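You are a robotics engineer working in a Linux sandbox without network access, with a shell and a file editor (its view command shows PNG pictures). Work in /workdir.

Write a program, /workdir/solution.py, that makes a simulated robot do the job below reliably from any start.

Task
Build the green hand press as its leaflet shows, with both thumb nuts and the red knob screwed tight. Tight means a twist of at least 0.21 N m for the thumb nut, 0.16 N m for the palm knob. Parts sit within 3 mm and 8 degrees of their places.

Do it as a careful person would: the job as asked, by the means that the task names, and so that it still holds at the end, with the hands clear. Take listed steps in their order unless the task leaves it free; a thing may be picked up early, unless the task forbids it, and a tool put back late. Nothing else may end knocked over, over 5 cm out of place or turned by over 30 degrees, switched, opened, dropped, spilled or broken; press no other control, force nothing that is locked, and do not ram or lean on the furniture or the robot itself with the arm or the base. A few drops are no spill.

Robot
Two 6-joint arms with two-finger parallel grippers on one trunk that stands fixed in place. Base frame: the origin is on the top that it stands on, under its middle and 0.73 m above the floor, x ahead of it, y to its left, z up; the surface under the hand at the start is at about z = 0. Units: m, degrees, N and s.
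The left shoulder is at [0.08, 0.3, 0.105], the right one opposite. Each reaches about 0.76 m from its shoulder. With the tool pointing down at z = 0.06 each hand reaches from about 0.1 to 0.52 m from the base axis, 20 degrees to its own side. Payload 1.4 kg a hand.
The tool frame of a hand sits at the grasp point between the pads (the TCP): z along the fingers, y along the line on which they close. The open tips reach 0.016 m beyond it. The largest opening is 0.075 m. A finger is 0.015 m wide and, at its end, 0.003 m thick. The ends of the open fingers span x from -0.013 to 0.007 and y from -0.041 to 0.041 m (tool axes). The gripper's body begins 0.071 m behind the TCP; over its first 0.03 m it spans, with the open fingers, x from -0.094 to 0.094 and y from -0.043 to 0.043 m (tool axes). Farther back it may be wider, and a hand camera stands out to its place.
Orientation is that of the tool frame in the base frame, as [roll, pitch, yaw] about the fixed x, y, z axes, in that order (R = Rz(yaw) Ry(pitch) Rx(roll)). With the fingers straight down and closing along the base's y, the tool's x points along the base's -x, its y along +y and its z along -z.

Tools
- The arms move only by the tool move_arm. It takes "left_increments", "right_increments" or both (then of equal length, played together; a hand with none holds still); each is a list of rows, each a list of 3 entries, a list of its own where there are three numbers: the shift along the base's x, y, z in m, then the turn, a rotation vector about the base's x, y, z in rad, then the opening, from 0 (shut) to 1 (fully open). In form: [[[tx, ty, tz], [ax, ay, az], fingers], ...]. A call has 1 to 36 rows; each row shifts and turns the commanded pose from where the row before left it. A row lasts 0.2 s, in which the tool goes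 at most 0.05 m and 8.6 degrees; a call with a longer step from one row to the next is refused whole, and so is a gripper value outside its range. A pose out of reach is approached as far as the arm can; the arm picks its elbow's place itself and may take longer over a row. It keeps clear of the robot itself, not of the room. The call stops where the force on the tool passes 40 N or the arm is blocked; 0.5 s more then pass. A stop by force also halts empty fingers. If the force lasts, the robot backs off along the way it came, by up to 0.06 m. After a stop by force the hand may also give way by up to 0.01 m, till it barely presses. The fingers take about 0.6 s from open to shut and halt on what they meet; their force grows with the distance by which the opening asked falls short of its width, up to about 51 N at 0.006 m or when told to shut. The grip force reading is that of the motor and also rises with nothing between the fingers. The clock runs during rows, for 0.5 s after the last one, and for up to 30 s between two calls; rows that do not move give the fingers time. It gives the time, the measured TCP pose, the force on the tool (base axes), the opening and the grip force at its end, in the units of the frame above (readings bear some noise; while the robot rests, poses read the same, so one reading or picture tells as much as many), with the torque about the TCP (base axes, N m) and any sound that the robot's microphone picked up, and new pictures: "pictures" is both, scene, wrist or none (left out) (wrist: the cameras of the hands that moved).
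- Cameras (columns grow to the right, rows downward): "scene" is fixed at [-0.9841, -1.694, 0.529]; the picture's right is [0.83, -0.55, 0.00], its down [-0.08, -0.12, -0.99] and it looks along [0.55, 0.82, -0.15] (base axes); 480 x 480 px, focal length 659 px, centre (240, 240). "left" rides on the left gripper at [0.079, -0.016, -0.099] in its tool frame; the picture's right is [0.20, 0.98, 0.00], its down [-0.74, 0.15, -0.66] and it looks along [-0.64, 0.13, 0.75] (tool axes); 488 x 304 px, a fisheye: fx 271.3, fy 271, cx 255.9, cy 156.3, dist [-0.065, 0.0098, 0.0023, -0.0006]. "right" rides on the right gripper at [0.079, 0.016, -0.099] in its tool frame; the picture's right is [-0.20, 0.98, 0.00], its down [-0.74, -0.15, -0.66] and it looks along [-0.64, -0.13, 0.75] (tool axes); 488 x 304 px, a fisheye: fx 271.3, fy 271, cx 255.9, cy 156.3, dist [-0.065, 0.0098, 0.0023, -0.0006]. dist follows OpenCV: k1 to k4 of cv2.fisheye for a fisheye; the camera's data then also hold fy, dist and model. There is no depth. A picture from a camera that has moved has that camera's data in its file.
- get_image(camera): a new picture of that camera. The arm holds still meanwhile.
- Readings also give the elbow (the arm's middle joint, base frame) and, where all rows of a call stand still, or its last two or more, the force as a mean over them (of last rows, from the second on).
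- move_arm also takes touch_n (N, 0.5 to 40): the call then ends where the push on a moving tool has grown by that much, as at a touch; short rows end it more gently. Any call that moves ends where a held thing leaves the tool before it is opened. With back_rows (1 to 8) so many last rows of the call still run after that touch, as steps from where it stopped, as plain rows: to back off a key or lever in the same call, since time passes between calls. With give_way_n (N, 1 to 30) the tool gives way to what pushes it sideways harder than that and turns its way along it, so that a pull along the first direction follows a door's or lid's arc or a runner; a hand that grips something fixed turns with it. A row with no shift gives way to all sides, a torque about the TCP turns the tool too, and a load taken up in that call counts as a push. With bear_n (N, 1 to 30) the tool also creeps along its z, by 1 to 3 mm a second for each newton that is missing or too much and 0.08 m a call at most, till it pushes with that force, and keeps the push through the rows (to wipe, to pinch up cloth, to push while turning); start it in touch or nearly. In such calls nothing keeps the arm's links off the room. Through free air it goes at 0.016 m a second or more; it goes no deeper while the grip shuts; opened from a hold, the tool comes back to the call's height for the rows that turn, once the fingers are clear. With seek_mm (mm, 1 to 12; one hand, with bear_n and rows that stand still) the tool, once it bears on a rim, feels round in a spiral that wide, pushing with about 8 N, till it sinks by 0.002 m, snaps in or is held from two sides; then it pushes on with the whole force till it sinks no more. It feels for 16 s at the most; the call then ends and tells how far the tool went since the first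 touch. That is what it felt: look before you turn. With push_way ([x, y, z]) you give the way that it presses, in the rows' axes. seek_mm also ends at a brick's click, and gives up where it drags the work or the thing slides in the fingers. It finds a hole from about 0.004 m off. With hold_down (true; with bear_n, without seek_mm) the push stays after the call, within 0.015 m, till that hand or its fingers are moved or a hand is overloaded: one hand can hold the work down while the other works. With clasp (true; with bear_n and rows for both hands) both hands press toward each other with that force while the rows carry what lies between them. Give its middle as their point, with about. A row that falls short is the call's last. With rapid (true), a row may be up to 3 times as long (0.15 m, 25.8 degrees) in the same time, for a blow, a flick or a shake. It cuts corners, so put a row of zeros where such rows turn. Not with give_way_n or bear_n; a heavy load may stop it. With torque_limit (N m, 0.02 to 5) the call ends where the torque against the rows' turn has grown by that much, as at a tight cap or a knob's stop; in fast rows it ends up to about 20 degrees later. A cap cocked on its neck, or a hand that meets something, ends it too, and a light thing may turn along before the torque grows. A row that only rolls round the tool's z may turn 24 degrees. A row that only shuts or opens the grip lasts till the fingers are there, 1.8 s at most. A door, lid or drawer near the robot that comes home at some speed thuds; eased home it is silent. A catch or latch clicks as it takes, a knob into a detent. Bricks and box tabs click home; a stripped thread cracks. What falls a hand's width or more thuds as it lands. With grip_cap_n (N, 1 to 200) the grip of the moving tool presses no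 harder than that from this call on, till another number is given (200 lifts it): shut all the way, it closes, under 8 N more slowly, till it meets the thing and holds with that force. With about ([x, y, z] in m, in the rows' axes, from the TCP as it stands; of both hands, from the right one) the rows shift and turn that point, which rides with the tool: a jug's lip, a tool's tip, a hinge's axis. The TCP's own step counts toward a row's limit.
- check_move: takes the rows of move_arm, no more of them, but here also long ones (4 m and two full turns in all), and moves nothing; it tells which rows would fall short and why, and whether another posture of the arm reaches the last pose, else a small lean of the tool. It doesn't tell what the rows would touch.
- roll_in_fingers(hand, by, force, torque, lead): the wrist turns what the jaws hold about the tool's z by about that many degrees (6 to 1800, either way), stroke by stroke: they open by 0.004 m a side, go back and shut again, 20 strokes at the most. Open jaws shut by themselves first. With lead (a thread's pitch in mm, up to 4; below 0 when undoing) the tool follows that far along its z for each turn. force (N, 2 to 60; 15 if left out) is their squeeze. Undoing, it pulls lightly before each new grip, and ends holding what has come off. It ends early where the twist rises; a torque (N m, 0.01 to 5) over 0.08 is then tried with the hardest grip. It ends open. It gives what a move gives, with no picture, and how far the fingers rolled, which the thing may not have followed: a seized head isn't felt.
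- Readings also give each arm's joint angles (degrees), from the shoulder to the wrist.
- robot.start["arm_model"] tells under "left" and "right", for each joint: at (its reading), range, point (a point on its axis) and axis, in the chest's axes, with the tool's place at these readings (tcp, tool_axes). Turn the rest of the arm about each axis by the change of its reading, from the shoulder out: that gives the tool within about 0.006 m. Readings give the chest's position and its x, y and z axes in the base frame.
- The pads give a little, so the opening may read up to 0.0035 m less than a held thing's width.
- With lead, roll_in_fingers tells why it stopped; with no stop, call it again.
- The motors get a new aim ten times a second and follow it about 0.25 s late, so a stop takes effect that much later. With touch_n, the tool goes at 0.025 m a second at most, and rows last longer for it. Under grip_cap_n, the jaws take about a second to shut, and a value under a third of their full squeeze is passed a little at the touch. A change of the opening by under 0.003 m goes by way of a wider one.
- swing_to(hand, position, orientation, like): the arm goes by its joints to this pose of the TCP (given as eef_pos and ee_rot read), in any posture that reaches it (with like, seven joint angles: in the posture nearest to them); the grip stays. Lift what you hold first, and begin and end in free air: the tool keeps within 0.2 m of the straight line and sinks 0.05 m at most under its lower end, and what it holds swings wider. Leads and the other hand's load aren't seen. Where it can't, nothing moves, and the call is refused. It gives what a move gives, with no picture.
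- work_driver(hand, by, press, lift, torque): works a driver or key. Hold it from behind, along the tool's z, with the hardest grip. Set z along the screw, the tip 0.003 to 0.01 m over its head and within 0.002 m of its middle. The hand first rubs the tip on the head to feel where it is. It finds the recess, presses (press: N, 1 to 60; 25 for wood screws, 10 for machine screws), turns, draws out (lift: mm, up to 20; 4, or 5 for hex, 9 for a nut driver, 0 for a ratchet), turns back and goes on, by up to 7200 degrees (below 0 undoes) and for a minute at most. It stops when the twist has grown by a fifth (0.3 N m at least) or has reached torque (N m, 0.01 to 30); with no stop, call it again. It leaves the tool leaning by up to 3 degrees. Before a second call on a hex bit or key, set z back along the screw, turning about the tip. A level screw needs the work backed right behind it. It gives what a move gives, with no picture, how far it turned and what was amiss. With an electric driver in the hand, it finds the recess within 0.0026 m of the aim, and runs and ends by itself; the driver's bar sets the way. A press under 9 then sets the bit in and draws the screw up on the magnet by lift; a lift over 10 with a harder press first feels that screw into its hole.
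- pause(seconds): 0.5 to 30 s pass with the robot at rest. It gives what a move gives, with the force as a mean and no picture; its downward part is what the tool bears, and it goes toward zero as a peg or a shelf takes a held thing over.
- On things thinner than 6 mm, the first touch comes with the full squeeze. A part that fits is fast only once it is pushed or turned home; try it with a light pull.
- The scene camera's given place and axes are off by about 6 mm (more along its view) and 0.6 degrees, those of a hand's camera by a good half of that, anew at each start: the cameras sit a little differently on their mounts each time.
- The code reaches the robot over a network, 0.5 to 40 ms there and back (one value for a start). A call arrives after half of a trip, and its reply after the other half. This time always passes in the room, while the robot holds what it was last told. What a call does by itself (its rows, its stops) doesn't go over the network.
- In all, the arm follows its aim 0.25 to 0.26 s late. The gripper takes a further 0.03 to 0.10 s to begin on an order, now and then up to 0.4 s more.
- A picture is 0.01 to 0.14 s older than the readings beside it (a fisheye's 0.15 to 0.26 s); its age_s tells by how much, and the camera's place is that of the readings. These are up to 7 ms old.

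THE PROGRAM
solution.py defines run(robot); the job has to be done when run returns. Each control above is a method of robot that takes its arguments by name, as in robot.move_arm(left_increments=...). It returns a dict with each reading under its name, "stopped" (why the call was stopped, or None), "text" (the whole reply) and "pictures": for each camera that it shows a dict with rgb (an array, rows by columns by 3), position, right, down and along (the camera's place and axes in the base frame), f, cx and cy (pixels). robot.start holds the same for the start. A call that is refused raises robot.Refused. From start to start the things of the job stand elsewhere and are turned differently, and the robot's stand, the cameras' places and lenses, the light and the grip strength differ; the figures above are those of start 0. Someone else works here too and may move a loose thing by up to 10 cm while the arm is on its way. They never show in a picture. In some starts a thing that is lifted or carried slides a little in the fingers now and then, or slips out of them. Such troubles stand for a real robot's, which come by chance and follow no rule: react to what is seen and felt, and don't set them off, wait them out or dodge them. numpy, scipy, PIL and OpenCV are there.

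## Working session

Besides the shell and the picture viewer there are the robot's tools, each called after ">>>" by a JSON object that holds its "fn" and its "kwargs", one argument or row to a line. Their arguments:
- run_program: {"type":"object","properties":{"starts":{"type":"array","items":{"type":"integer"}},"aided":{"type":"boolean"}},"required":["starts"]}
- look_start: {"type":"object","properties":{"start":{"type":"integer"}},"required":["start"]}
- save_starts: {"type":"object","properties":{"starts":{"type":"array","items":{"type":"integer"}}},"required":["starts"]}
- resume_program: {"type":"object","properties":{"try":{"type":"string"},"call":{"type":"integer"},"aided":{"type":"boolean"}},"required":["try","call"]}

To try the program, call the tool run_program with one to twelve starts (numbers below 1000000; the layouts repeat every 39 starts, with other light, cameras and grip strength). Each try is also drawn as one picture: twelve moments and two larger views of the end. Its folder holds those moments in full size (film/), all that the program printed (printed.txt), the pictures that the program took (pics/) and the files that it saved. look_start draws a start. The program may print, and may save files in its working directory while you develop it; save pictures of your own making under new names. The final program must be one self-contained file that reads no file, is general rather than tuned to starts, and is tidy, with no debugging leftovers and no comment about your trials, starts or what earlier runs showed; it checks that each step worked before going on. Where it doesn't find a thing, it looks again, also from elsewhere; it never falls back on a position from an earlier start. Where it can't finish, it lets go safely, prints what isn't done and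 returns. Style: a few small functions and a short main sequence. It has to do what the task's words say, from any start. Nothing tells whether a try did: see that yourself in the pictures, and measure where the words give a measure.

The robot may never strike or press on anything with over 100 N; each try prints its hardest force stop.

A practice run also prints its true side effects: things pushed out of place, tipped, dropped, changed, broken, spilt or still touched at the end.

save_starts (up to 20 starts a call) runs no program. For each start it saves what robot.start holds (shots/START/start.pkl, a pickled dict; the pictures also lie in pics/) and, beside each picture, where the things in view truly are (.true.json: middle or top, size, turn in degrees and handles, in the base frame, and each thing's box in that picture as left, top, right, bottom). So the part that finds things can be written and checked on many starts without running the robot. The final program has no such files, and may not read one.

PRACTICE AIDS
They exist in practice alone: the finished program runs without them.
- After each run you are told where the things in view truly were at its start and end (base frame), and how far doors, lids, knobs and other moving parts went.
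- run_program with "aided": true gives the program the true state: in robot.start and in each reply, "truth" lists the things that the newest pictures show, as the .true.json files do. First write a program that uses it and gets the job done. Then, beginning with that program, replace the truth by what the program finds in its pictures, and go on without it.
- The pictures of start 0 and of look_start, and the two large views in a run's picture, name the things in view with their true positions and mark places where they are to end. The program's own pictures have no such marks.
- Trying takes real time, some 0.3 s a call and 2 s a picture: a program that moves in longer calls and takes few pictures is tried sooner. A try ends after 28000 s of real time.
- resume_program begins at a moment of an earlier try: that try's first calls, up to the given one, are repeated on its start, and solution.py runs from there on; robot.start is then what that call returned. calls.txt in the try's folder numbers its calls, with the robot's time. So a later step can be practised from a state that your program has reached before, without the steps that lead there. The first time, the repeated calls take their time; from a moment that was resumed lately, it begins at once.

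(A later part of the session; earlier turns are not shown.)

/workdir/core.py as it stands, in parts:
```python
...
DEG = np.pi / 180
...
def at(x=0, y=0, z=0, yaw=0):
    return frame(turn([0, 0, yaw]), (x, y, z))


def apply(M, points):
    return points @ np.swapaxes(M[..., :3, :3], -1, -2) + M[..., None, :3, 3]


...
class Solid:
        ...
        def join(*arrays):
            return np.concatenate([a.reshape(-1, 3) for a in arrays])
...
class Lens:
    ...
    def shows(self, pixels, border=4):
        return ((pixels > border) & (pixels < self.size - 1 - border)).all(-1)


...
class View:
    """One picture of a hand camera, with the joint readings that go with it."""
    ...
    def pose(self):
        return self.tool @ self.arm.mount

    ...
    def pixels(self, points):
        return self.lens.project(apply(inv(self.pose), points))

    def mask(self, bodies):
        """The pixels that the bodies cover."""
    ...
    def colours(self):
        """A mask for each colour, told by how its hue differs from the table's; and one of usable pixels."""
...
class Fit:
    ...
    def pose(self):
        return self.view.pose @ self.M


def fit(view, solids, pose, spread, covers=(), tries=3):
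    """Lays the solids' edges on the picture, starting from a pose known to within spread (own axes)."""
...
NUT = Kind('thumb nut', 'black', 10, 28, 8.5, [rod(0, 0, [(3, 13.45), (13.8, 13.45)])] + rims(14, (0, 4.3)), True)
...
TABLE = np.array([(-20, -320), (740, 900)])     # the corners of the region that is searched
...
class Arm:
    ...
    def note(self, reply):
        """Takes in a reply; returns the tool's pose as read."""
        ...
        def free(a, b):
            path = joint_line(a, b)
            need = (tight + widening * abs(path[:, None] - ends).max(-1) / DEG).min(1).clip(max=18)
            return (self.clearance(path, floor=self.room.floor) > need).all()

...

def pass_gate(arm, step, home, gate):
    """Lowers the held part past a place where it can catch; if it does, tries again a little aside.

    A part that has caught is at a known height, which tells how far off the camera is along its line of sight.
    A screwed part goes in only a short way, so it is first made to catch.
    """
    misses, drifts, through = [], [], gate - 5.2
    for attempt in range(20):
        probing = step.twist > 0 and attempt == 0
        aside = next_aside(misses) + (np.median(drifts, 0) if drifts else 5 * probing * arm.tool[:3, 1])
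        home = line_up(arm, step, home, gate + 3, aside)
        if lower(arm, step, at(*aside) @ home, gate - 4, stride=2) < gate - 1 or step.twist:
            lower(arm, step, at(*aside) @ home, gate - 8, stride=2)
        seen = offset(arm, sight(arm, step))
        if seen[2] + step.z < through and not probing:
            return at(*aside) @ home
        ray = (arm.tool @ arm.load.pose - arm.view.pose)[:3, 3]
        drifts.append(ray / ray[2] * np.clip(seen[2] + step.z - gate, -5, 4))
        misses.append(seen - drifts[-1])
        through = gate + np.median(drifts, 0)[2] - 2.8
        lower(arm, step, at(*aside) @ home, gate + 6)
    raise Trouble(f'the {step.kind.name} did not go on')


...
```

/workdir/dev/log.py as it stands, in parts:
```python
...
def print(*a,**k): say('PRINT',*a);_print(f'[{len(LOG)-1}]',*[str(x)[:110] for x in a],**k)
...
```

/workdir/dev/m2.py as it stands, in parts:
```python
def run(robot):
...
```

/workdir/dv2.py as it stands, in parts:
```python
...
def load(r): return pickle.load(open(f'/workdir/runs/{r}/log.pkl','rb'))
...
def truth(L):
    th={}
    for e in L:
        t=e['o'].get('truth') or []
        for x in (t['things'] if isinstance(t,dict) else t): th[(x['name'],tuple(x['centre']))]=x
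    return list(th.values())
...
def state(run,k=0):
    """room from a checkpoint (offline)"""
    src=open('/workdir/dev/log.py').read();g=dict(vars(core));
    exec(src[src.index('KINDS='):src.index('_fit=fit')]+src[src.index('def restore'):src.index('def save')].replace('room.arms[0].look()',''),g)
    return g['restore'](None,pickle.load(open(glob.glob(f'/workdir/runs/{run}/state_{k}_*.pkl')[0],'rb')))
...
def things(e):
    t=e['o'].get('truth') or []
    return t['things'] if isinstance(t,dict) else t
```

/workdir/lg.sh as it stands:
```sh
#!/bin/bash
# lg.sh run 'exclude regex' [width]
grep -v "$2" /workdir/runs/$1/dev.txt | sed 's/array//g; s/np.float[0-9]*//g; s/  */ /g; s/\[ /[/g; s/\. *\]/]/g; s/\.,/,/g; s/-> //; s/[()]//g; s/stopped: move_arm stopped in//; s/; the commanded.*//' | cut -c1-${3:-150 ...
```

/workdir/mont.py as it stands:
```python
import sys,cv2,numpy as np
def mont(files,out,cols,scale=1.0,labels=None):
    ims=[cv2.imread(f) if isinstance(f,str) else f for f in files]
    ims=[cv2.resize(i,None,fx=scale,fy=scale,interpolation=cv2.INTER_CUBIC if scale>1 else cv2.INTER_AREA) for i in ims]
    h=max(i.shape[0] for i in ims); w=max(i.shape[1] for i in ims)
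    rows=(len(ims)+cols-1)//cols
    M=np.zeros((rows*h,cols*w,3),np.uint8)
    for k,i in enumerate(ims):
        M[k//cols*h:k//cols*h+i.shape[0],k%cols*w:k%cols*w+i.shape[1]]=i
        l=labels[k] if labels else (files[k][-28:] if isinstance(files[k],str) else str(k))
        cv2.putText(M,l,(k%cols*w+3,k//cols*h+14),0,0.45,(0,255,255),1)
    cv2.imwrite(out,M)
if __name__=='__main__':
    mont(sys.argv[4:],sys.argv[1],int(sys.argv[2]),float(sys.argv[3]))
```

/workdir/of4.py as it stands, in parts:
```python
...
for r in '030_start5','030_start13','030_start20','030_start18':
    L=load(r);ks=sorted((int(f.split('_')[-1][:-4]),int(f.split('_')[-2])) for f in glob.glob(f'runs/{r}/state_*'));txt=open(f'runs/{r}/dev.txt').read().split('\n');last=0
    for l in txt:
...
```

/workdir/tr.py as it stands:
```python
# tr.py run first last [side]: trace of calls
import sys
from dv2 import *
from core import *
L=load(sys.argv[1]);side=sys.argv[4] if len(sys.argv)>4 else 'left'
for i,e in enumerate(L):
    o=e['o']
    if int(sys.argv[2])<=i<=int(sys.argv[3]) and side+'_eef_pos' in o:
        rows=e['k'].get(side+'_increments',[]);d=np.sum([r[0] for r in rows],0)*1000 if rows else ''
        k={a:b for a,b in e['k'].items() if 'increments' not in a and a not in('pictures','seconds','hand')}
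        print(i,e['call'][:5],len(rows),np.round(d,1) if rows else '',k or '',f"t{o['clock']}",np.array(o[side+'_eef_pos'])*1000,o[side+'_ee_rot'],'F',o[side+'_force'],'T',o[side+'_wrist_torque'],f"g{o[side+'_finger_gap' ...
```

```bash
cd /workdir; ./lg.sh 031_start5 'swivel\|take_hold\|settle\|next_aside' 200 | awk -F'[][]' '$2>=495 && $2<=745' | head -150
```

```text
[497] let_go 848.9
[501] fit base q0.76 n457 moved [-1.73 0.09 0.57 -0.42 0.14 -0.62]
[501] fit thumb nut q0.53 n52 moved [-0.24 -0.18 -0.18 -0.01 -0.05 -0]
[501] on_press thumb nut False true [348, 83, 114], -119.0, 0 t852.6
[501] PRINT the thumb nut is not seen at its home
[501] take_stock thumb nut 852.6
[501] retire 852.6
[507] fit base q0.83 n103 moved [-2.27 0.53 -0.13 -0.2 0.01 -0.29]
[507] fit thumb nut q0.62 n52 moved [0.32 -0.72 0.17 0.07 0.03 0]
[507] fit thumb nut q0.61 n57 moved [0.6 -0.71 -3.36 0.07 0.04 0]
[507] fit thumb nut q0.62 n59 moved [0.86 -0.7 -6.75 0.08 0.04 0]
[507] fit thumb nut q0.28 n66 moved [0.27 -0.83 -1.34 0.05 -0. -0]
[507] on_press thumb nut [346.86 81.86 107.88] true [348, 83, 114], -119.0, 0 t867.5
[507] longest_stroke pitch 0 [-30.37 17.51 82.72 79.77 -0.85 96.23] 210
[512] fit base q0.75 n392 moved [0.33 -1. -0.13 -0.23 0.19 -0.26]
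[512] fit thumb nut q0.60 n52 moved [-0.4 0.04 -0.36 -0.01 -0.08 0]
[512] fit thumb nut q0.62 n52 moved [-0.71 0.08 -3.69 -0.01 -0.09 0]
[512] fit thumb nut q0.35 n52 moved [-0.49 0.21 -4.65 0.01 -0.05 -0]
[512] fit thumb nut q0.32 n58 moved [-0.03 -0.01 1. -0.01 0. -0]
[512] on_press thumb nut [348.34 84.8 108.06] true [348, 83, 114], -119.0, 0 t879.9
[523]  row 3 left hand: the torque grew by the amount asked
[529] let_go 908.4
[533] fit base q0.75 n372 moved [-0.15 -0.42 0.35 -0.32 0.32 -0.36]
[533] fit thumb nut q0.52 n53 moved [-0.39 -0.2 -0.55 -0.01 -0.08 0]
[533] on_press thumb nut [347.51 84.55 108.65] true [348, 83, 114], -121.0, 0 t912.0
[534] choose_grip thumb nut [370. -207.5] merit 12.0 pitch 35 at [-2.24 6.16 19.09] q [-57.36 55.47 40.65 48.4 -7.98 -14.66] direct False
[537] PRINT the thumb nut is not where it was seen
[537] take_stock thumb nut 922.4
[537] retire 922.4
[540] PRINT the arm was stopped on its way: left hand out of reach, approached as far as the arm can
[540] take_stock thumb nut 925.0
[540] retire 925.0
[546] fit base q0.69 n393 moved [0.64 0.05 2.48 0.14 -0.25 -0.25]
[546] fit thumb nut q0.30 n50 moved [0.62 -0.04 -2.4 -0.01 0.04 -0]
[546] fit thumb nut q0.28 n50 moved [1.03 -0.1 -4.21 -0. 0.07 -0]
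[546] fit thumb nut q0.23 n53 moved [0.73 -0.48 -2.96 0.04 0.06 0]
[546] fit thumb nut q0.21 n61 moved [0.61 -0.04 -1.78 0.02 0.04 -0]
[546] on_press thumb nut False true [348, 83, 114], -121.0, 0 t936.7
[551] fit base q0.74 n491 moved [-0.65 1.05 -1.28 0.11 -0.13 -0.29]
[551] fit thumb nut q0.16 n43 moved [-0.02 -0.05 -0.21 0.01 0. -0]
[551] fit thumb nut q0.19 n47 moved [-0.24 0.25 -3.21 -0.02 -0.02 0]
[551] fit thumb nut q0.17 n52 moved [-0.15 -0.02 -1.39 0.01 -0. 0]
[551] fit thumb nut q0.18 n53 moved [0.03 -0.02 0.35 -0.01 -0. 0]
[551] on_press thumb nut False true [348, 83, 114], -121.0, 0 t946.6
[564] find_parts wall 452.5 knob[275. 297.5] thumb nut[372.5 -207.5]
[565] choose_grip thumb nut [372.5 -207.5] merit 12.0 pitch 35 at [-2.24 6.16 19.09] q [-57.13 56.13 39.41 49.01 -8.11 -14.85] direct False
[568] fit thumb nut q0.77 n53 moved [-0.25 0.06 -1.73 0.01 -0.02 -0]
[568] locate [371.3 -203.39 -1.73 0.01 -0.02 -0] true [370, -206, 7], 92.0, 0
[571] PRINT the thumb nut is not where it was seen
[571] take_stock thumb nut 986.0
[571] retire 986.0
[577] fit base q0.84 n278 moved [-0.34 0.62 1.71 -0.02 -0.07 -0.16]
[577] fit thumb nut q0.30 n64 moved [1.67 0.35 -3.13 -0.01 0.13 -0]
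[577] fit thumb nut q0.33 n78 moved [1.58 0.13 -0.83 -0. 0.09 0]
[577] fit thumb nut q0.30 n78 moved [1.55 0.43 -2.79 -0.02 0.08 0]
[577] fit thumb nut q0.29 n79 moved [1.64 0.96 -3.26 -0.07 0.1 0]
[577] on_press thumb nut False true [348, 83, 114], -121.0, 0 t996.8
[580] fit base q0.83 n170 moved [-0.3 1.32 1.17 -0.07 -0. -0.19]
[580] fit thumb nut q0.24 n73 moved [-0.1 0.39 0.35 -0.03 -0.01 0]
[580] fit thumb nut q0.24 n74 moved [-0.35 0.49 -2.53 -0.04 -0.03 0]
[580] fit thumb nut q0.22 n75 moved [-0.74 0.51 -5.64 -0.02 -0.05 0]
[580] fit thumb nut q0.21 n86 moved [-0.07 0.54 -0.06 -0.04 -0. 0]
[580] on_press thumb nut False true [348, 83, 114], -121.0, 0 t1003.8
[603] find_parts wall 452.5 knob[277.5 297.5] thumb nut[372.5 -205]
[604] choose_grip thumb nut [372.5 -205] merit 12.0 pitch 35 at [-2.24 6.16 19.09] q [-56.99 55.15 41.26 48.16 -8.19 -14.97] direct False
[607] fit thumb nut q0.85 n51 moved [0.02 1.26 -2.1 0.05 -0.01 -0]
[607] locate [369.07 -204.69 -2.1 0.05 -0.01 -0] true [370, -206, 7], 92.0, 0
[610] PRINT the thumb nut is not where it was seen
[610] take_stock thumb nut 1065.8
[610] retire 1065.8
[616] fit base q0.79 n409 moved [-0.73 1.32 -0.87 0.13 -0.03 -0.58]
[616] fit thumb nut q0.18 n47 moved [-0.16 0.36 -0.65 -0.01 -0.02 0]
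[616] fit thumb nut q0.17 n50 moved [0.02 0.52 -3.98 -0.02 -0. -0]
[616] fit thumb nut q0.19 n60 moved [-0.19 -0.06 1.85 0.03 -0.04 0]
[616] fit thumb nut q0.18 n60 moved [0.01 0.15 -1.85 0.01 -0.02 0]
[616] on_press thumb nut False true [348, 83, 114], -121.0, 0 t1076.8
[621] fit base q0.64 n446 moved [-0.8 0.01 -1.77 -0.74 -0.03 -0.3 ]
[621] fit thumb nut q0.21 n29 moved [-0.32 -0.25 -2.74 0.02 -0.01 -0]
[621] fit thumb nut q0.17 n50 moved [-0.27 -0.05 -1.03 0.01 -0.02 0]
[621] fit thumb nut q0.17 n55 moved [0.52 0.68 4.05 -0.05 0.05 -0]
[621] fit thumb nut q0.17 n58 moved [0.37 0.42 2.01 -0.02 0.04 -0]
[621] on_press thumb nut False true [348, 83, 114], -121.0, 0 t1087.3
[636] find_parts wall 452.5 knob[275. 297.5] thumb nut[372.5 -205]
[637] choose_grip thumb nut [372.5 -205] merit 12.0 pitch 35 at [-2.24 6.16 19.09] q [-56.99 55.15 41.26 48.16 -8.19 -14.97] direct False
[641] fit thumb nut q0.85 n53 moved [-0.58 1.99 -2.28 -0.01 -0. -0]
[641] locate [370.97 -203.96 -2.28 -0.01 -0. 0] true [370, -206, 7], 92.0, 0
[644] PRINT the thumb nut is not where it was seen
[644] take_stock thumb nut 1126.1
[644] retire 1126.1
[650] fit base q0.68 n291 moved [-2.01 0.61 1.91 0.16 -0.15 -0.25]
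[650] fit thumb nut q0.22 n47 moved [0.86 0.62 -1.05 -0.02 0.07 -0]
[650] fit thumb nut q0.22 n47 moved [0.13 0.72 -2.21 -0.03 0.01 -0]
[650] fit thumb nut q0.18 n47 moved [0.45 0.98 -3.26 -0.06 0.03 -0]
[650] fit thumb nut q0.16 n48 moved [0.39 1.27 -3.75 -0.08 0.03 -0]
[650] on_press thumb nut False true [348, 83, 114], -121.0, 0 t1138.6
[655] fit base q0.93 n86 moved [0.16 1.33 -0.12 -0.38 -0.06 -0.24]
[655] fit thumb nut q0.27 n48 moved [-0.98 0.09 -1.71 -0.01 -0.08 -0]
[655] fit thumb nut q0.27 n74 moved [-1.06 0.15 -3.41 -0.01 -0.08 -0]
[655] fit thumb nut q0.29 n78 moved [-1.46 0.51 -4.18 -0.02 -0.11 0]
[655] fit thumb nut q0.32 n80 moved [-1.76 0.63 -6.44 -0.04 -0.13 0]
[655] on_press thumb nut False true [348, 83, 114], -121.0, 0 t1150.4
[670] find_parts wall 452.5 knob[277.5 297.5] thumb nut[370. -207.5]
[671] choose_grip thumb nut [370. -207.5] merit 12.0 pitch 35 at [-2.24 6.16 19.09] q [-57.36 55.47 40.65 48.4 -7.98 -14.66] direct False
[675] fit thumb nut q0.81 n54 moved [0.4 -0.03 -0.67 0.01 -0.01 0]
[675] locate [369.45 -205.98 -0.67 0.01 -0.01 -0] true [370, -206, 7], 92.0, 0
[678] PRINT the thumb nut is not where it was seen
[678] take_stock thumb nut 1192.6
[678] retire 1192.6
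[684] fit base q0.75 n389 moved [0.52 0.69 2.35 0.17 0.11 -0.07]
[684] fit thumb nut q0.28 n46 moved [0.37 -0.93 -2.17 0.05 0.03 0]
[684] fit thumb nut q0.32 n50 moved [0.85 -0.92 -4.95 0.05 0.06 0]
[684] fit thumb nut q0.25 n51 moved [0.38 -0.86 -2.91 0.05 0.03 0]
[684] fit thumb nut q0.25 n61 moved [-0.28 0.19 3.44 -0.01 -0.02 0]
[684] on_press thumb nut False true [348, 83, 114], -121.0, 0 t1204.5
[687] fit base q0.67 n355 moved [-0.88 1.07 -1.08 -0.01 -0.05 0.02]
[687] fit thumb nut q0.34 n37 moved [0.5 1.32 -5.68 -0.11 0.04 -0]
[687] fit thumb nut q0.17 n38 moved [0.42 1.66 -7.11 -0.13 0.04 -0]
[687] fit thumb nut q0.20 n60 moved [0.02 1.06 -3.16 -0.06 0.01 -0]
[687] fit thumb nut q0.13 n64 moved [0.4 0.29 -2.62 -0.02 0.03 -0]
[687] on_press thumb nut False true [348, 83, 114], -121.0, 0 t1212.7
[702] find_parts wall 452.5 knob[277.5 297.5] thumb nut[370. -207.5]
[703] choose_grip thumb nut [370. -207.5] merit 12.0 pitch 35 at [-2.24 6.16 19.09] q [-57.36 55.47 40.65 48.4 -7.98 -14.66] direct False
[706] fit thumb nut q0.75 n53 moved [0.98 -0.73 -1.66 0.02 -0.03 -0]
[706] locate [370.03 -204.18 -1.66 0.02 -0.03 -0] true [370, -206, 7], 92.0, 0
[709] fit thumb nut q0.77 n60 moved [1.24 -2.88 -1.07 0.02 -0.01 -0]
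[709] locate [370.32 -205.51 -1.07 0.02 -0.01 -0] true [370, -206, 7], 92.0, 0
[709] pick thumb nut 1252.3
[718] PRINT the thumb nut slipped out of the fingers
[718] take_stock thumb nut 1269.3
[718] retire 1269.3
[724] fit base q0.65 n467 moved [0.83 0.43 -0.23 -0.27 -0.27 -0.31]
[724] fit thumb nut q0.20 n28 moved [0.22 -0.15 -1.96 0.01 0.02 -0]
[724] fit thumb nut q0.14 n52 moved [0.03 -0.32 -1.27 0.03 0. -0]
[724] fit thumb nut q0.19 n52 moved [-0.3 0.72 4.78 -0.05 -0.03 0]
[724] fit thumb nut q0.21 n52 moved [0.06 0.48 2.07 -0.03 -0. -0]
[724] on_press thumb nut False true [348, 83, 114], -121.0, 0 t1281.1
[727] fit base q0.67 n125 moved [-0.76 -0.15 1.84 -0.17 -0.01 -0.02]
[727] fit thumb nut q0.24 n40 moved [-0.17 -0.57 -3.13 0.04 -0. -0]
[727] fit thumb nut q0.21 n51 moved [-0.52 -0.63 -3.11 0.04 -0.04 -0]
[727] fit thumb nut q0.16 n57 moved [0.06 -0.41 0.44 0.01 0.01 -0]
[727] fit thumb nut q0.15 n59 moved [0.39 -0.99 0.89 0.04 0.04 0]
[727] on_press thumb nut False true [348, 83, 114], -121.0, 0 t1290.1
[740] find_parts wall 452.5 knob[275. 297.5] thumb nut[372.5 -215]
[741] choose_grip thumb nut [372.5 -215] merit 12.0 pitch 35 at [-1.14 6.46 19.09] q [-56.41 64.28 23.37 58.53 -14.08 -23.94] direct False
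[744] PRINT the thumb nut is not where it was seen
[744] PRINT built 8 cpu 146.627561103
```

```bash
cd /workdir; export OMP_NUM_THREADS=1; cat cv1.py; python3 cv1.py 031_start5:501 031_start5:537 031_start5:571 031_start5:610 031_start5:744 031_start18:539
```

```text
# cv1.py run:call ... -> picture + classes
import sys
from dv2 import *
from core import *
ims=[];lab=[]
for a in sys.argv[1:]:
    r,i=a.split(':');L=load(r);i=int(i);i=max(k for k in range(i+1) if L[k]['call']=='get_image')
    ks=[f.split('_')[-2:] for f in glob.glob(f'runs/{r}/state_*')];k=max(int(k) for k,n in ks if int(n[:-4])<=i)
    room=state(r,k);arm=room.arms[0 if 'left' in L[i]['o']['pictures'] else 1];v=view_at(L,i,arm)
    ims+=[np.vstack([v.rgb[:,:,::-1],classes(v)])];lab.append(a)
mont(ims,'tmp/a.png',min(4,len(ims)),1,lab)
```

View /workdir/tmp/a.png

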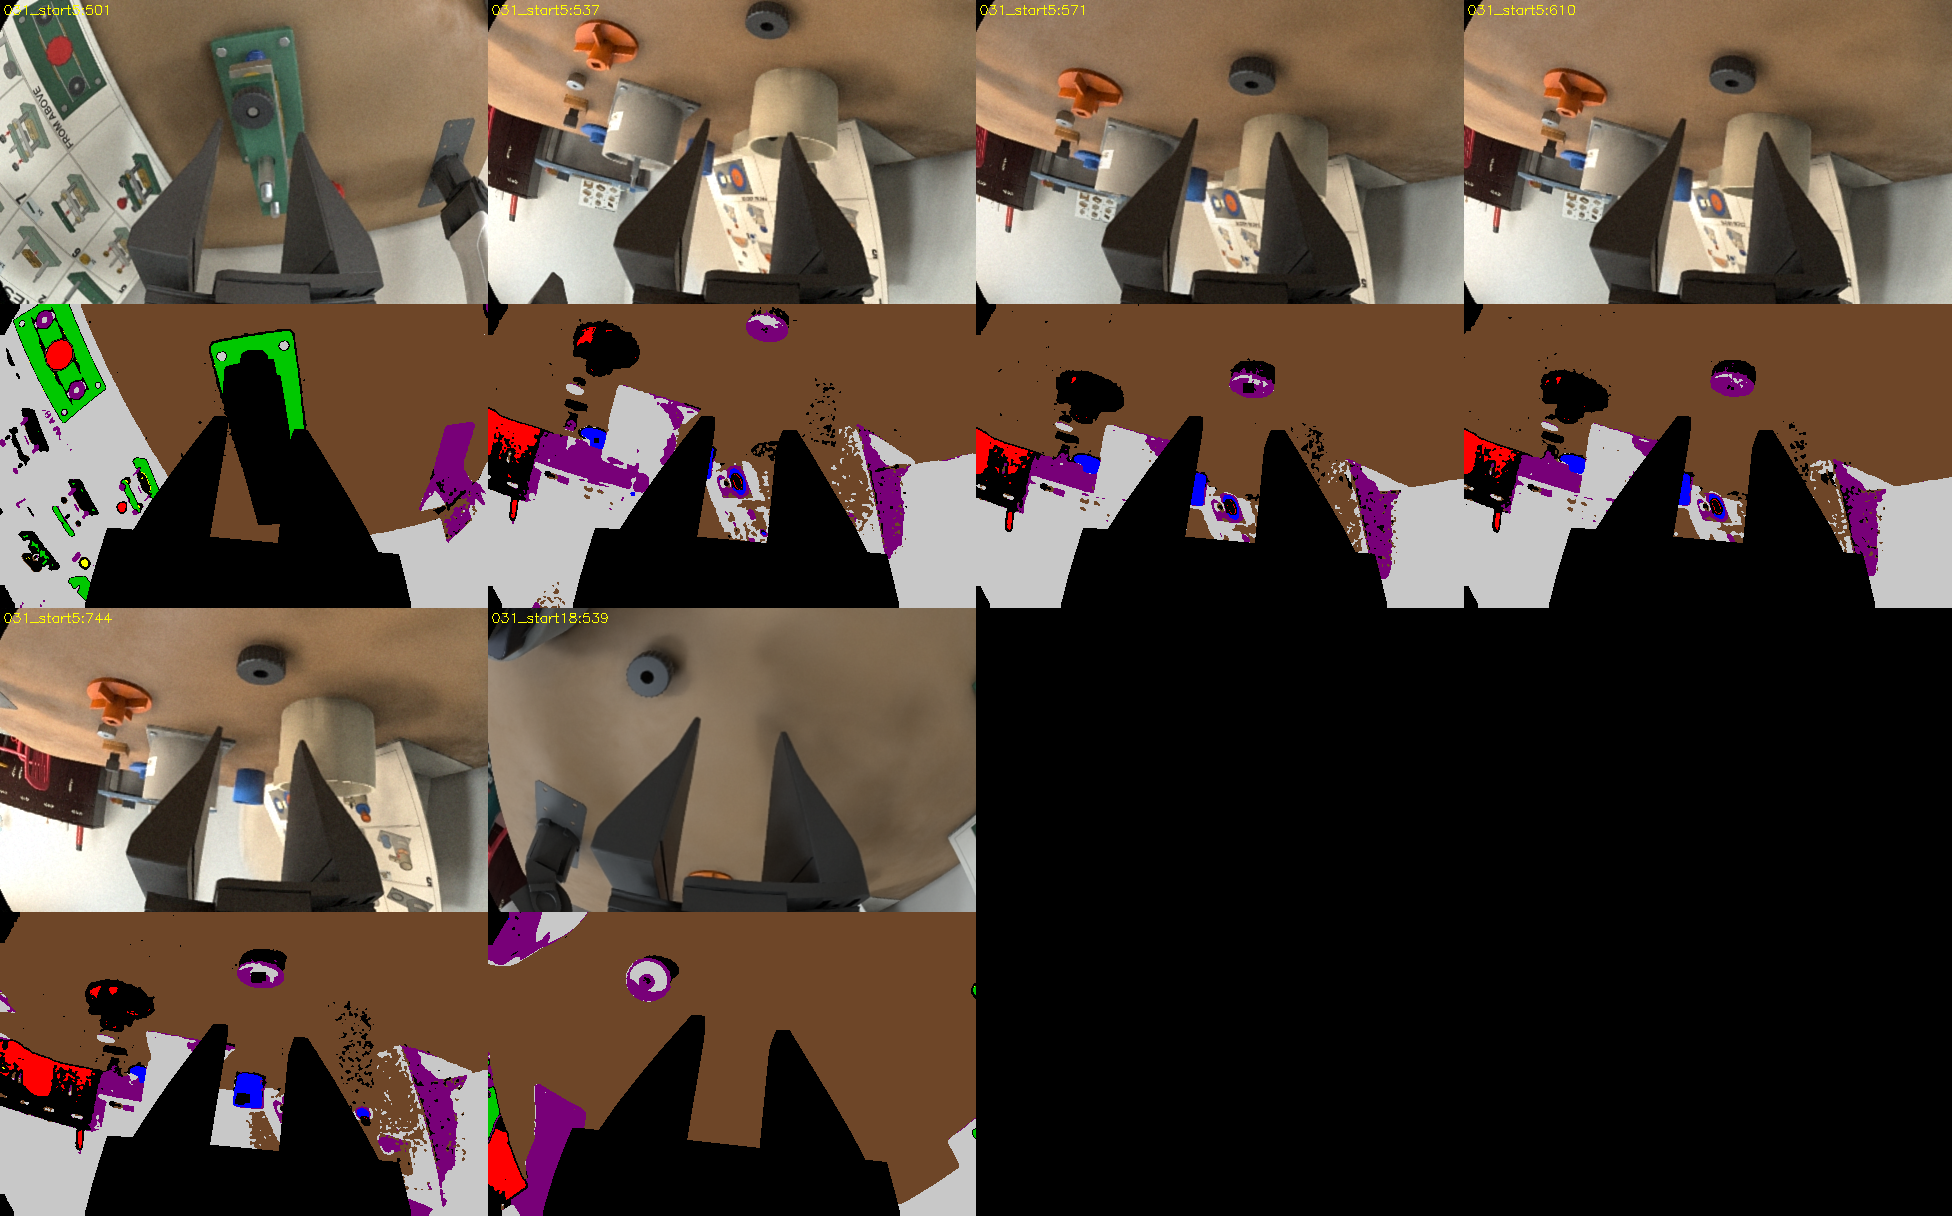

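```bash
cd /workdir; export OMP_NUM_THREADS=1; python3 cv1.py 031_start20:354 031_start20:469 031_start4:54 031_start4:184; X='swivel\|take_hold\|settle\|next_aside'; ./lg.sh 031_start20 "$X" 200 | awk -F'[][]' '($2>=345 && $2<=356) || ($2>=440 && $2<=472)'; echo; ./lg.sh 031_start4 "$X" 260 | awk -F'[][]' '($2>=40 && $2<=56) || ($2>=178 && $2<=215 && /find_parts|PRINT|choose/)'
```

```text
[346] fit base q0.62 n362 moved [-0.63 0.59 2.02 -0.33 -0.08 -0.19]
[346] fit collar q0.78 n46 moved [-0.23 0.02 0.41 0.03 0.02 -0]
[346] on_press collar [298.77 82.92 83.94] true [298, 83, 88], 174.0, 0 t573.5
[347] choose_grip collar [370. 147.5] merit 6.1 pitch 5 at [-1.76 0.64 18.38] q [-24.9 22.07 92.74 60.89 -1.54 4.5 ] direct True
[351] fit collar q0.86 n56 moved [-2.25 -0.23 0.42 0.02 -0. -0]
[351] locate [363.45 147.97 0.42 0.02 -0. -0] true [363, 149, 6], 37.0, 0
[354] PRINT the collar is not where it was seen
[354] take_stock collar 584.5
[354] retire 584.5
[443] fit base q0.71 n432 moved [0.27 0.11 12.71 -2.01 -3.28 0.87]
[443] fit base q0.51 n468 moved [7.79 -2.75 13.44 -2.28 -3.01 0.82]
[446] fit base q0.62 n469 moved [1.28 -0.23 0.17 -0.43 0.35 0.71]
[446] fit base q0.62 n469 moved [-1.2 2.26 0.15 -0.43 0.35 0.59]
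[449] fit base q0.69 n334 moved [-0.19 -1.38 3.04 -0.83 -0.18 -0.38]
[449] fit base q0.68 n335 moved [-0.07 -3.9 3.24 -0.83 -0.27 -0.53]
[454] fit base q0.68 n522 moved [0.46 1.01 -2.03 0.81 -0.02 0.06]
[454] fit base q0.67 n521 moved [0.47 1.04 -2.07 0.84 -0.02 -0.05]
[459] fit base q0.76 n381 moved [-1.04 0.79 0.81 0.19 0.04 -0.24]
[459] fit base q0.77 n381 moved [-3.55 -1.71 0.8 0.17 0.05 -0.35]
[462] fit base q0.63 n435 moved [-0.56 -0.64 -2.23 0.72 0.09 0.16]
[462] fit base q0.63 n435 moved [-0.56 -0.63 -2.27 0.73 0.09 0.04]
[462] calibrate [0.27 -1.54 -0.18 2.95 -0.11 -0.33] [299.9 138.66 0. 0. 0. 90.12]
[463] choose_grip bridge [436.06 -164.84] merit 12.0 pitch 0 at [-1. 0. 18] q [20.56 37.24 69.3 70.44 0.24 2.63] direct False
[466] fit bridge q0.95 n168 moved [-0.13 -0.08 -2.94 -0.16 0.13 -1.35]
[466] locate [429.89 -168.56 -2.94 -0.16 0.13 23.65] true [431, -168, 6], 23.0, 0
[469] fit bridge q0.49 n211 moved [-1.11 -1.44 0.32 0.02 -0.35 2.23]
[469] PRINT the bridge is not where it was seen
[469] take_stock bridge 800.6
[469] retire 800.6

[47] find_parts wall 597.5 ram[407.5 470] bridge[475. 142.5] die[265. 77.5] knob[252.5 290] collar[232.5 192.5] collar[320. 492.5] thumb nut[442.5 275] thumb nut[207.5 430] spring[415. 220] spring[160. 295]
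[48] choose_grip die [265. 77.5] merit 6.5 pitch 20 at [4.36 -0. 19.55] q [-48.81 0.58 118.37 45.87 11.24 39.74] direct True
[51] fit die q0.97 n84 moved [4.96 0.1 3.14 0. -0.09 0.44]
[51] locate [262.03 77.69 3.14 0. -0.09 170.44] true [263, 80, 8], -10.0, 0
[54] fit die q0.96 n137 moved [3.74 -0.08 2.02 0.02 -0.12 -0.02]
[54] PRINT the die is not where it was seen
[54] take_stock die 96.5
[54] retire 96.5
[184] PRINT no spring was found
[207] find_parts wall 602.5 ram[410. 475] bridge[477.5 142.5] knob[260. 282.5] collar[322.5 492.5] collar[232.5 192.5] thumb nut[442.5 275] thumb nut[207.5 432.5] spring[160. 295]
[208] choose_grip spring [160. 295] merit 4.2 pitch -15 at [2.11 -1.06 46.27] q [1.3 -10.42 126.19 83.3 3.15 23.34] direct False
```

View /workdir/tmp/a.png

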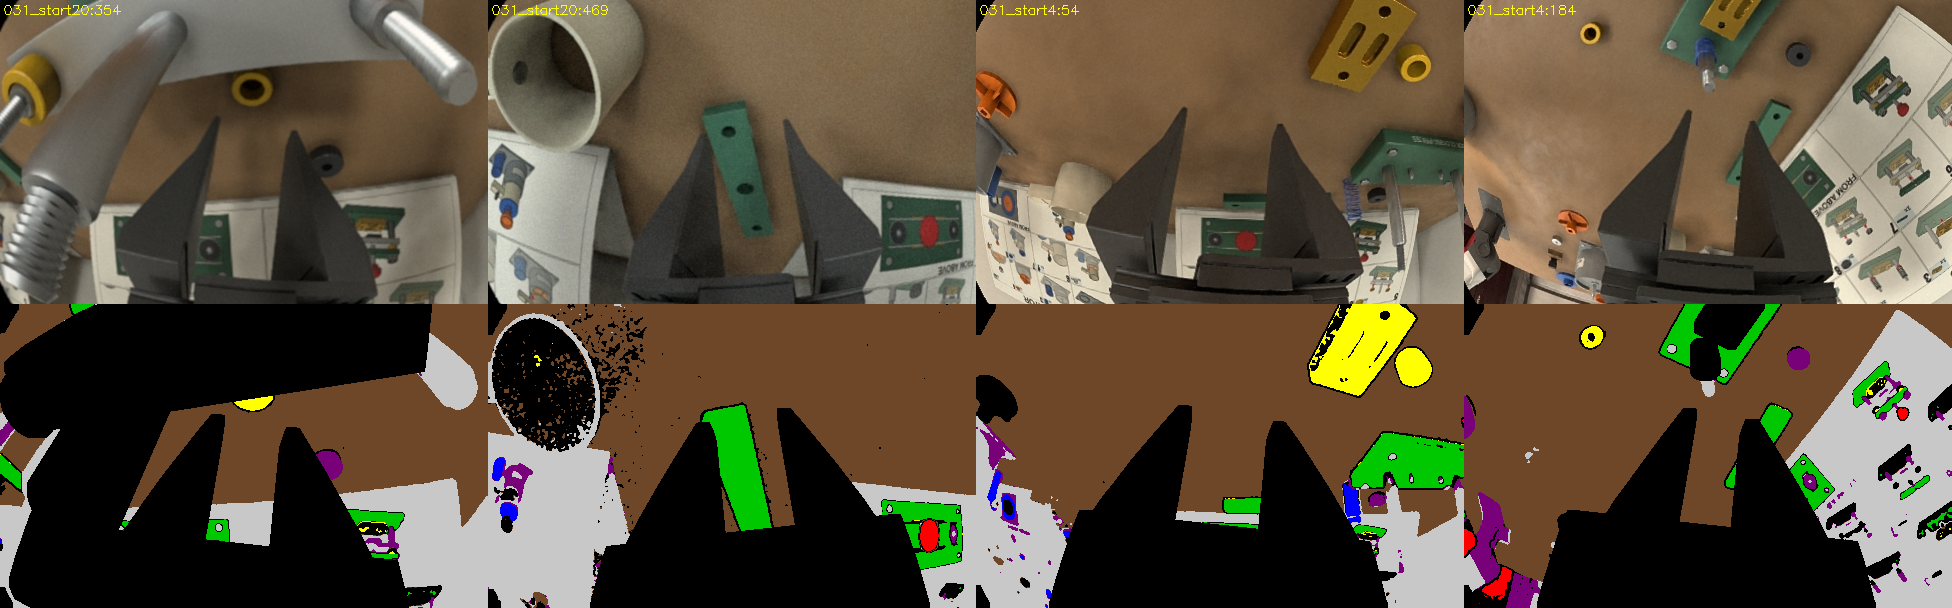

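```bash
cd /workdir; export OMP_NUM_THREADS=1; cat > sm.py <<'E'
# sm.py run... : summary per step (pecks per gate, torque reached, troubles)
import sys,re,glob
for r in sys.argv[1:]:
  for d in sorted(glob.glob(f'runs/{r}*')):
    out=[];n=0;T=None;last=None
    for l in open(d+'/dev.txt'):
        if 'next_aside' in l: n+=1
        elif '-> pass_gate' in l: k=l.split('pass_gate')[1].split();out.append(f'{k[-2][-4:]}{float(k[-1]):.0f}:{n}');n=0
        elif '-> swivel' in l:
            m=re.search(r'to (\d+):.* T \[([^\]]*)\]',l);T=(m.group(1),m.group(2).replace(',',' ').split()[-1])
        elif '-> on_press' in l and T: out.append(f'T{T[1]}@{T[0]}');T=None
        elif 'PRINT' in l: out.append('\n   '+l.strip().replace('PRINT ','')[:70]+(f' (n={n})' if n else '')+'\n  ');n=0
    print(d[5:],' '.join(out))
E
python3 sm.py 031 | cut -c1-250; python3 tr.py 031_start5 537 541 | cut -c1-250
```

```text
031_start18 die29:1 ring121:1 ring96:1 ring121:1 ring96:1 ram111:1 ram86:1 llar121:1 llar96:2 llar121:1 llar96:1 idge147:1 idge136:1 idge121:1 nut121:2 T0.52@22 
   [539] the thumb nut is not where it was seen
   nut121:3 T0.51@16 knob147:4 T0.5@12 
   [823] built 10 cpu 158.996111682
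  
031_start20 
   [96] the die slipped out of the fingers
   die29:2 ring121:1 ring96:1 ring121:1 ring96:1 ram111:1 ram86:1 llar121:1 llar96:2 
   [354] the collar is not where it was seen
   llar121:1 llar96:1 
   [469] the bridge is not where it was seen
   idge147:1 idge136:1 idge121:1 nut121:2 T0.49@16 nut121:3 T0.54@12 knob147:7 T0.56@16 
   [977] built 10 cpu 216.603666827
  
031_start4 
   [54] the die is not where it was seen
   die29:1 ring121:1 ring96:1 
   [184] no spring was found
   ring121:2 ring96:1 ram111:1 ram86:1 llar121:1 llar96:2 llar121:1 llar96:1 idge147:1 idge136:1 idge121:1 
   [501] the thumb nut slipped out of the fingers
   nut121:2 T0.49@14 nut121:2 T0.5@44 knob147:4 T0.72@18 
   [884] built 10 cpu 189.331947139
  
031_start5 die29:3 ring121:1 ring96:1 ring121:1 ring96:1 ram111:1 ram86:1 llar121:1 llar96:1 llar121:1 llar96:1 idge147:1 idge136:1 idge121:1 nut121:3 T0.49@10 
   [501] the thumb nut is not seen at its home
   T0.54@6 
   [537] the thumb nut is not where it was seen
   
   [540] the arm was stopped on its way: left hand out of reach, approach
   
   [571] the thumb nut is not where it was seen
   
   [610] the thumb nut is not where it was seen
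   
   [644] the thumb nut is not where it was seen
   
   [678] the thumb nut is not where it was seen
   
   [718] the thumb nut slipped out of the fingers
   
   [744] the thumb nut is not where it was seen
   
   [744] built 8 cpu 146.627561103
  
538 move_ 0   t923.4 [ 370.1 -207.1   99.6] [179.2, 36.3, 108.6] F [-0.5, 0.3, -0.4] T [0.0, -0.01, 0.04] g40.4/0.1 
539 move_ 2 [-2.7  3.9 17.5]  t924.3 [ 366.9 -205.3  111.3] [-179.7, 36.9, 110.8] F [0.8, -0.8, -1.1] T [0.02, -0.04, 0.01] g40.4/0.1 
540 move_ 19 [-95.4 500.9 117.9]  t925.0 [ 366.8 -205.3  111.3] [-179.6, 36.8, 110.9] F [0.9, -0.1, -0.6] T [0.01, -0.01, 0.0] g40.4/0.2 
541 move_ 0   t926.0 [ 366.8 -205.2  111.3] [-179.6, 36.8, 110.9] F [0.6, -0.7, 0.5] T [0.02, -0.02, -0.01] g40.4/0.0 
```

```bash
cd /workdir; export OMP_NUM_THREADS=1; python3 - <<'E'
from dv2 import *
L=load('031_start5')
for i in(539,540): print(L[i]['o']['text'][:900]); print(np.array([r[0]+r[1] for r in L[i]['k']['left_increments']][:3])*[1000,1000,1000,57,57,57])
print(L[0]['o']['arm_model']['left']['range'])
E
python3 tr.py 031_start5 540 546 | cut -c1-200
```

```text
clock: 924.3
left_eef_pos: [0.3669, -0.2053, 0.1113]
left_ee_rot: [-179.7, 36.9, 110.8]
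left_force: [0.8, -0.8, -1.1]
left_wrist_torque: [0.02, -0.04, 0.01]
left_finger_gap: 0.0404
left_finger_force: 0.1
left_joint angles: [57.3, 63.2, 0.0, 15.7, 64.9, 82.6, -9.6]
left_elbow: [0.1977, 0.0848, 0.2239]
right_eef_pos: [0.2712, -0.301, 0.2359]
right_ee_rot: [180.0, 35.1, 179.9]
right_force: [0.0, 0.1, -0.1]
right_wrist_torque: [-0.03, 0.01, 0.03]
right_finger_gap: 0.075
right_finger_force: 0.1
right_joint angles: [-0.4, -29.7, 0.0, 104.2, 70.4, 89.8, -0.2]
right_elbow: [-0.0509, -0.2989, 0.3341]
left joints allow a turn about the tool's z of: [110.0, 0.0]
chest position: [-0.0001, -0.0001, 0.105]
chest axes: [[1.0, 0.0, 0.0], [0.0, 1.0, 0.0], [0.0, 0.0, 1.0]]
[[-2.71  3.95 17.51 -0.63  1.35  2.93]
 [ 0.    0.    0.   -0.   -0.   -0.  ]]
clock: 925.0
left_eef_pos: [0.3668, -0.2053, 0.1113]
left_ee_rot: [-179.6, 36.8, 110.9]
left_force: [0.9, -0.1, -0.6]
left_wrist_torque: [0.01, -0.01, 0.0]
left_finger_gap: 0.0404
left_finger_force: 0.2
left_joint angles: [57.3, 63.1, 0.0, 15.7, 64.9, 82.6, -9.5]
left_elbow: [0.1977, 0.0848, 0.2239]
left hand out of reach, approached as far as the arm can: row 1 (row 1: the arm can't take that pose from this posture; short by 0.033 m and 5.0 degrees)
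right_eef_pos: [0.2712, -0.301, 0.2359]
right_ee_rot: [180.0, 35.1, 179.9]
right_force: [0.2, -0.2, 0.8]
right_wrist_torque: [0.0, -0.01, -0.03]
right_finger_gap: 0.075
right_finger_force: 0.0
right_joint angles: [-0.4, -29.7, 0.0, 104.2, 70.4, 89.8, -0.2]
right_elbow: [-0.0509, -0.2989, 0.3341]
left joints allow a turn about the tool's z of: [110.0, -130.0]
chest position: [-0.0001, -0.0001, 0.105]
chest axes: [[1.0, 0.0, 0.0], [0.0, 1.0, 0
[[18.21 19.3  13.92 -0.73  0.67  4.71]
 [15.39 25.36 17.13  0.1   0.05  3.22]
 [13.12 27.01 16.46  0.1   0.06  3.26]]
[[-148.0, 173.0], [-88.0, 118.0], [0.0, 0.0], [2.0, 175.0], [-88.0, 88.0], [2.0, 178.0], [-118.0, 118.0]]
540 move_ 19 [-95.4 500.9 117.9]  t925.0 [ 366.8 -205.3  111.3] [-179.6, 36.8, 110.9] F [0.9, -0.1, -0.6] T [0.01, -0.01, 0.0] g40.4/0.2 
541 move_ 0   t926.0 [ 366.8 -205.2  111.3] [-179.6, 36.8, 110.9] F [0.6, -0.7, 0.5] T [0.02, -0.02, -0.01] g40.4/0.0 
542 move_ 2 [-4.4  6.9  5.5]  t926.9 [ 359.9 -192.3  113.5] [-179.2, 35.4, 111.2] F [2.1, -2.6, 0.7] T [0.03, 0.03, -0.02] g40.4/0.1 
543 move_ 18 [-91.6 498.3 116.1]  t931.0 [271.  304.2 236.9] [-179.6, 34.9, -179.7] F [0.4, -0.7, 0.9] T [0.01, -0.05, 0.0] g40.4/0.1 
544 move_ 20 [ 147.5 -142.   -46.4]  t935.7 [411.  161.4 186.4] [156.4, -15.2, 79.5] F [0.0, -0.1, 0.4] T [0.0, 0.04, 0.04] g40.4/0.0 
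545 pause 0   t936.7 [411.3 161.5 186.7] [156.4, -15.3, 79.4] F [-0.9, 1.0, -0.2] T [0.03, 0.0, -0.02] g40.4/0.1 
```

```bash
cd /workdir; export OMP_NUM_THREADS=1; cat > cs1.py <<'E'
# colour statistics on true nut pixels / table ring / ram
import sys
from dv2 import *
from core import *
def feats(v):
    logs = np.log(cv2.GaussianBlur(v.image, (0, 0), 0.7) + 4)
    red, warm = np.moveaxis(-np.diff(logs) - v.arm.table_hue, -1, 0);yellow = warm - 1.35 * red
    usable=v.colours['usable']
    wood = np.float32((yellow > -0.14) & (yellow < 0.07) & (abs(warm) < 0.15) & usable)
    light = logs[..., 1] - (cv2.blur(logs[..., 1] * wood, (61, 61)) + 1e-3 * np.median(logs[..., 1])) / (cv2.blur(wood, (61, 61)) + 1e-3)
    return np.stack([red,warm,yellow,light],-1)
D=[]
for r in sorted(glob.glob('runs/03[01]_*')+glob.glob('runs/029_*')):
    r=r[5:]
    try: L=load(r);room=state(r,0)
    except Exception as e: print(r,e);continue
    arm=room.arms[0];n=0
    for i,e in enumerate(L):
        if 'left_eef_pos' in e['o']: last=e['o']
        if e['call']!='get_image' or 'left' not in e['o']['pictures']: continue
        for x in things(e):
            if x['name']=='thumb nut' and x['centre'][2]<.01:
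                arm.note(last);v=View(arm,e['o']['pictures']['left']);P=at(*np.array(x['centre'][:2])*1000)
                d=norm(v.pose[:3,3]-P[:3,3])
                if d>330 or not v.lens.shows(v.pixels(P[None,:3,3]),25)[0]: continue
                f=fit(v,NUT.solids,P,[4,4,3,.008,.008,.001],[v.hand],0)
                if f.quality<.55 or f.size<20: continue
                m=(cv2.erode(v.mask([(NUT.solids[:1],f.pose)]),np.ones((3,3)))>0)&v.colours['usable']
                ring=(cv2.dilate(v.mask([(NUT.solids[:1],f.pose)]),np.ones((21,21)))>0)&~(cv2.dilate(v.mask([(NUT.solids[:1],f.pose)]),np.ones((7,7)))>0)&v.colours['usable']
                if m.sum()>60: F=feats(v);D.append((r,i,d,F[m],F[ring]));n+=1
        if n>14: break
    print(r,n,flush=True)
pickle.dump(D,open('tmp/nutcol.pkl','wb'))
E
timeout 560 python3 cs1.py | tr '\n' ' '; python3 - <<'E'
import pickle,numpy as np
D=pickle.load(open('/workdir/tmp/nutcol.pkl','rb'))
def ev(name,f):
    a=np.array([f(*d[3].T).mean() for d in D]);b=np.array([f(*d[4].T).mean() for d in D if len(d[4])])
    print(name,'nut',np.percentile(a,[0,2,5,10,25,50]).round(2),'ring',np.percentile(b,[50,90,95,100]).round(2))
g=lambda w,y:(abs(y)<.15)&(w>-.45)&(w<-.15)
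ev('old',lambda r,w,y,l:g(w,y)&(l<-.1))
for t in(.1,.2,.3,.5):
  for dk in(-.6,-.8):
    ev(f'{t} {dk}',lambda r,w,y,l:(g(w,y)&(l<t))|((l<dk)&(abs(y)<.2)&(abs(w)<.45)))
ev('lin',lambda r,w,y,l:(abs(y)<.2)&(w>-.5)&(w<-.15-.2*l)&(l<.3))
ev('lin2',lambda r,w,y,l:(abs(y)<.2)&(w>-.5)&(w<-.15-.15*l)&(l<.3))
E
```

```text
029_start1 2 029_start18 4 029_start21 7 029_start32 3 030_start13 15 030_start18 15 030_start20 15 030_start5 15 031_start18 15 031_start20 15 031_start4 15 031_start5 15 old nut [0.37 0.43 0.53 0.66 0.81 0.89] ring [0.   0.   0.   0.01]
0.1 -0.6 nut [0.75 0.87 0.9  0.93 0.95 0.96] ring [0.   0.05 0.08 0.15]
0.1 -0.8 nut [0.73 0.85 0.87 0.88 0.91 0.95] ring [0.   0.03 0.05 0.1 ]
0.2 -0.6 nut [0.75 0.88 0.91 0.93 0.95 0.96] ring [0.   0.07 0.08 0.15]
0.2 -0.8 nut [0.73 0.85 0.88 0.89 0.92 0.95] ring [0.   0.04 0.06 0.1 ]
0.3 -0.6 nut [0.75 0.88 0.91 0.93 0.95 0.96] ring [0.   0.07 0.09 0.15]
0.3 -0.8 nut [0.73 0.85 0.88 0.89 0.92 0.95] ring [0.   0.05 0.07 0.1 ]
0.5 -0.6 nut [0.75 0.9  0.92 0.93 0.95 0.96] ring [0.   0.08 0.1  0.18]
0.5 -0.8 nut [0.73 0.86 0.88 0.9  0.92 0.95] ring [0.   0.05 0.09 0.18]
lin nut [0.76 0.88 0.92 0.94 0.98 0.99] ring [0.   0.03 0.04 0.11]
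lin2 nut [0.75 0.85 0.87 0.91 0.95 0.98] ring [0.   0.01 0.04 0.11]
```

```bash
cd /workdir; export OMP_NUM_THREADS=1; cat > mp1.py <<'E'
import sys
from dv2 import *
from core import *
ims=[];lab=[]
for r in sys.argv[1:]:
    r,k=(r+':0').split(':')[:2];L=load(r);room=state(r,k)
    im=np.zeros(room.free.shape+(3,),np.uint8);im[room.free]=(60,60,60);im[room.bare]=(90,130,160)
    im=cv2.resize(im,None,fx=2,fy=2,interpolation=cv2.INTER_NEAREST)
    for x in truth(L[:60]):
        P=at(*np.array(x['centre'][:2])*1000,0,x['yaw']*DEG);a,b=np.array(x['size'][:2])*500
        c=apply(P,np.array([(a,b,0),(-a,b,0),(-a,-b,0),(a,-b,0)]))[:,:2]
        cv2.polylines(im,[np.int32((c-TABLE[0])[:,::-1]/2.5)],True,(0,0,255) if 'drum' in x['name'] else (0,255,0))
    ims.append(im[::-1,::-1].copy());lab.append(r)
mont(ims,'tmp/a.png',4,1,lab)
E
python3 mp1.py 031_start5 031_start20 031_start18 031_start4 030_start13 029_start1 029_start21 029_start32
```

```text
(no output)
```

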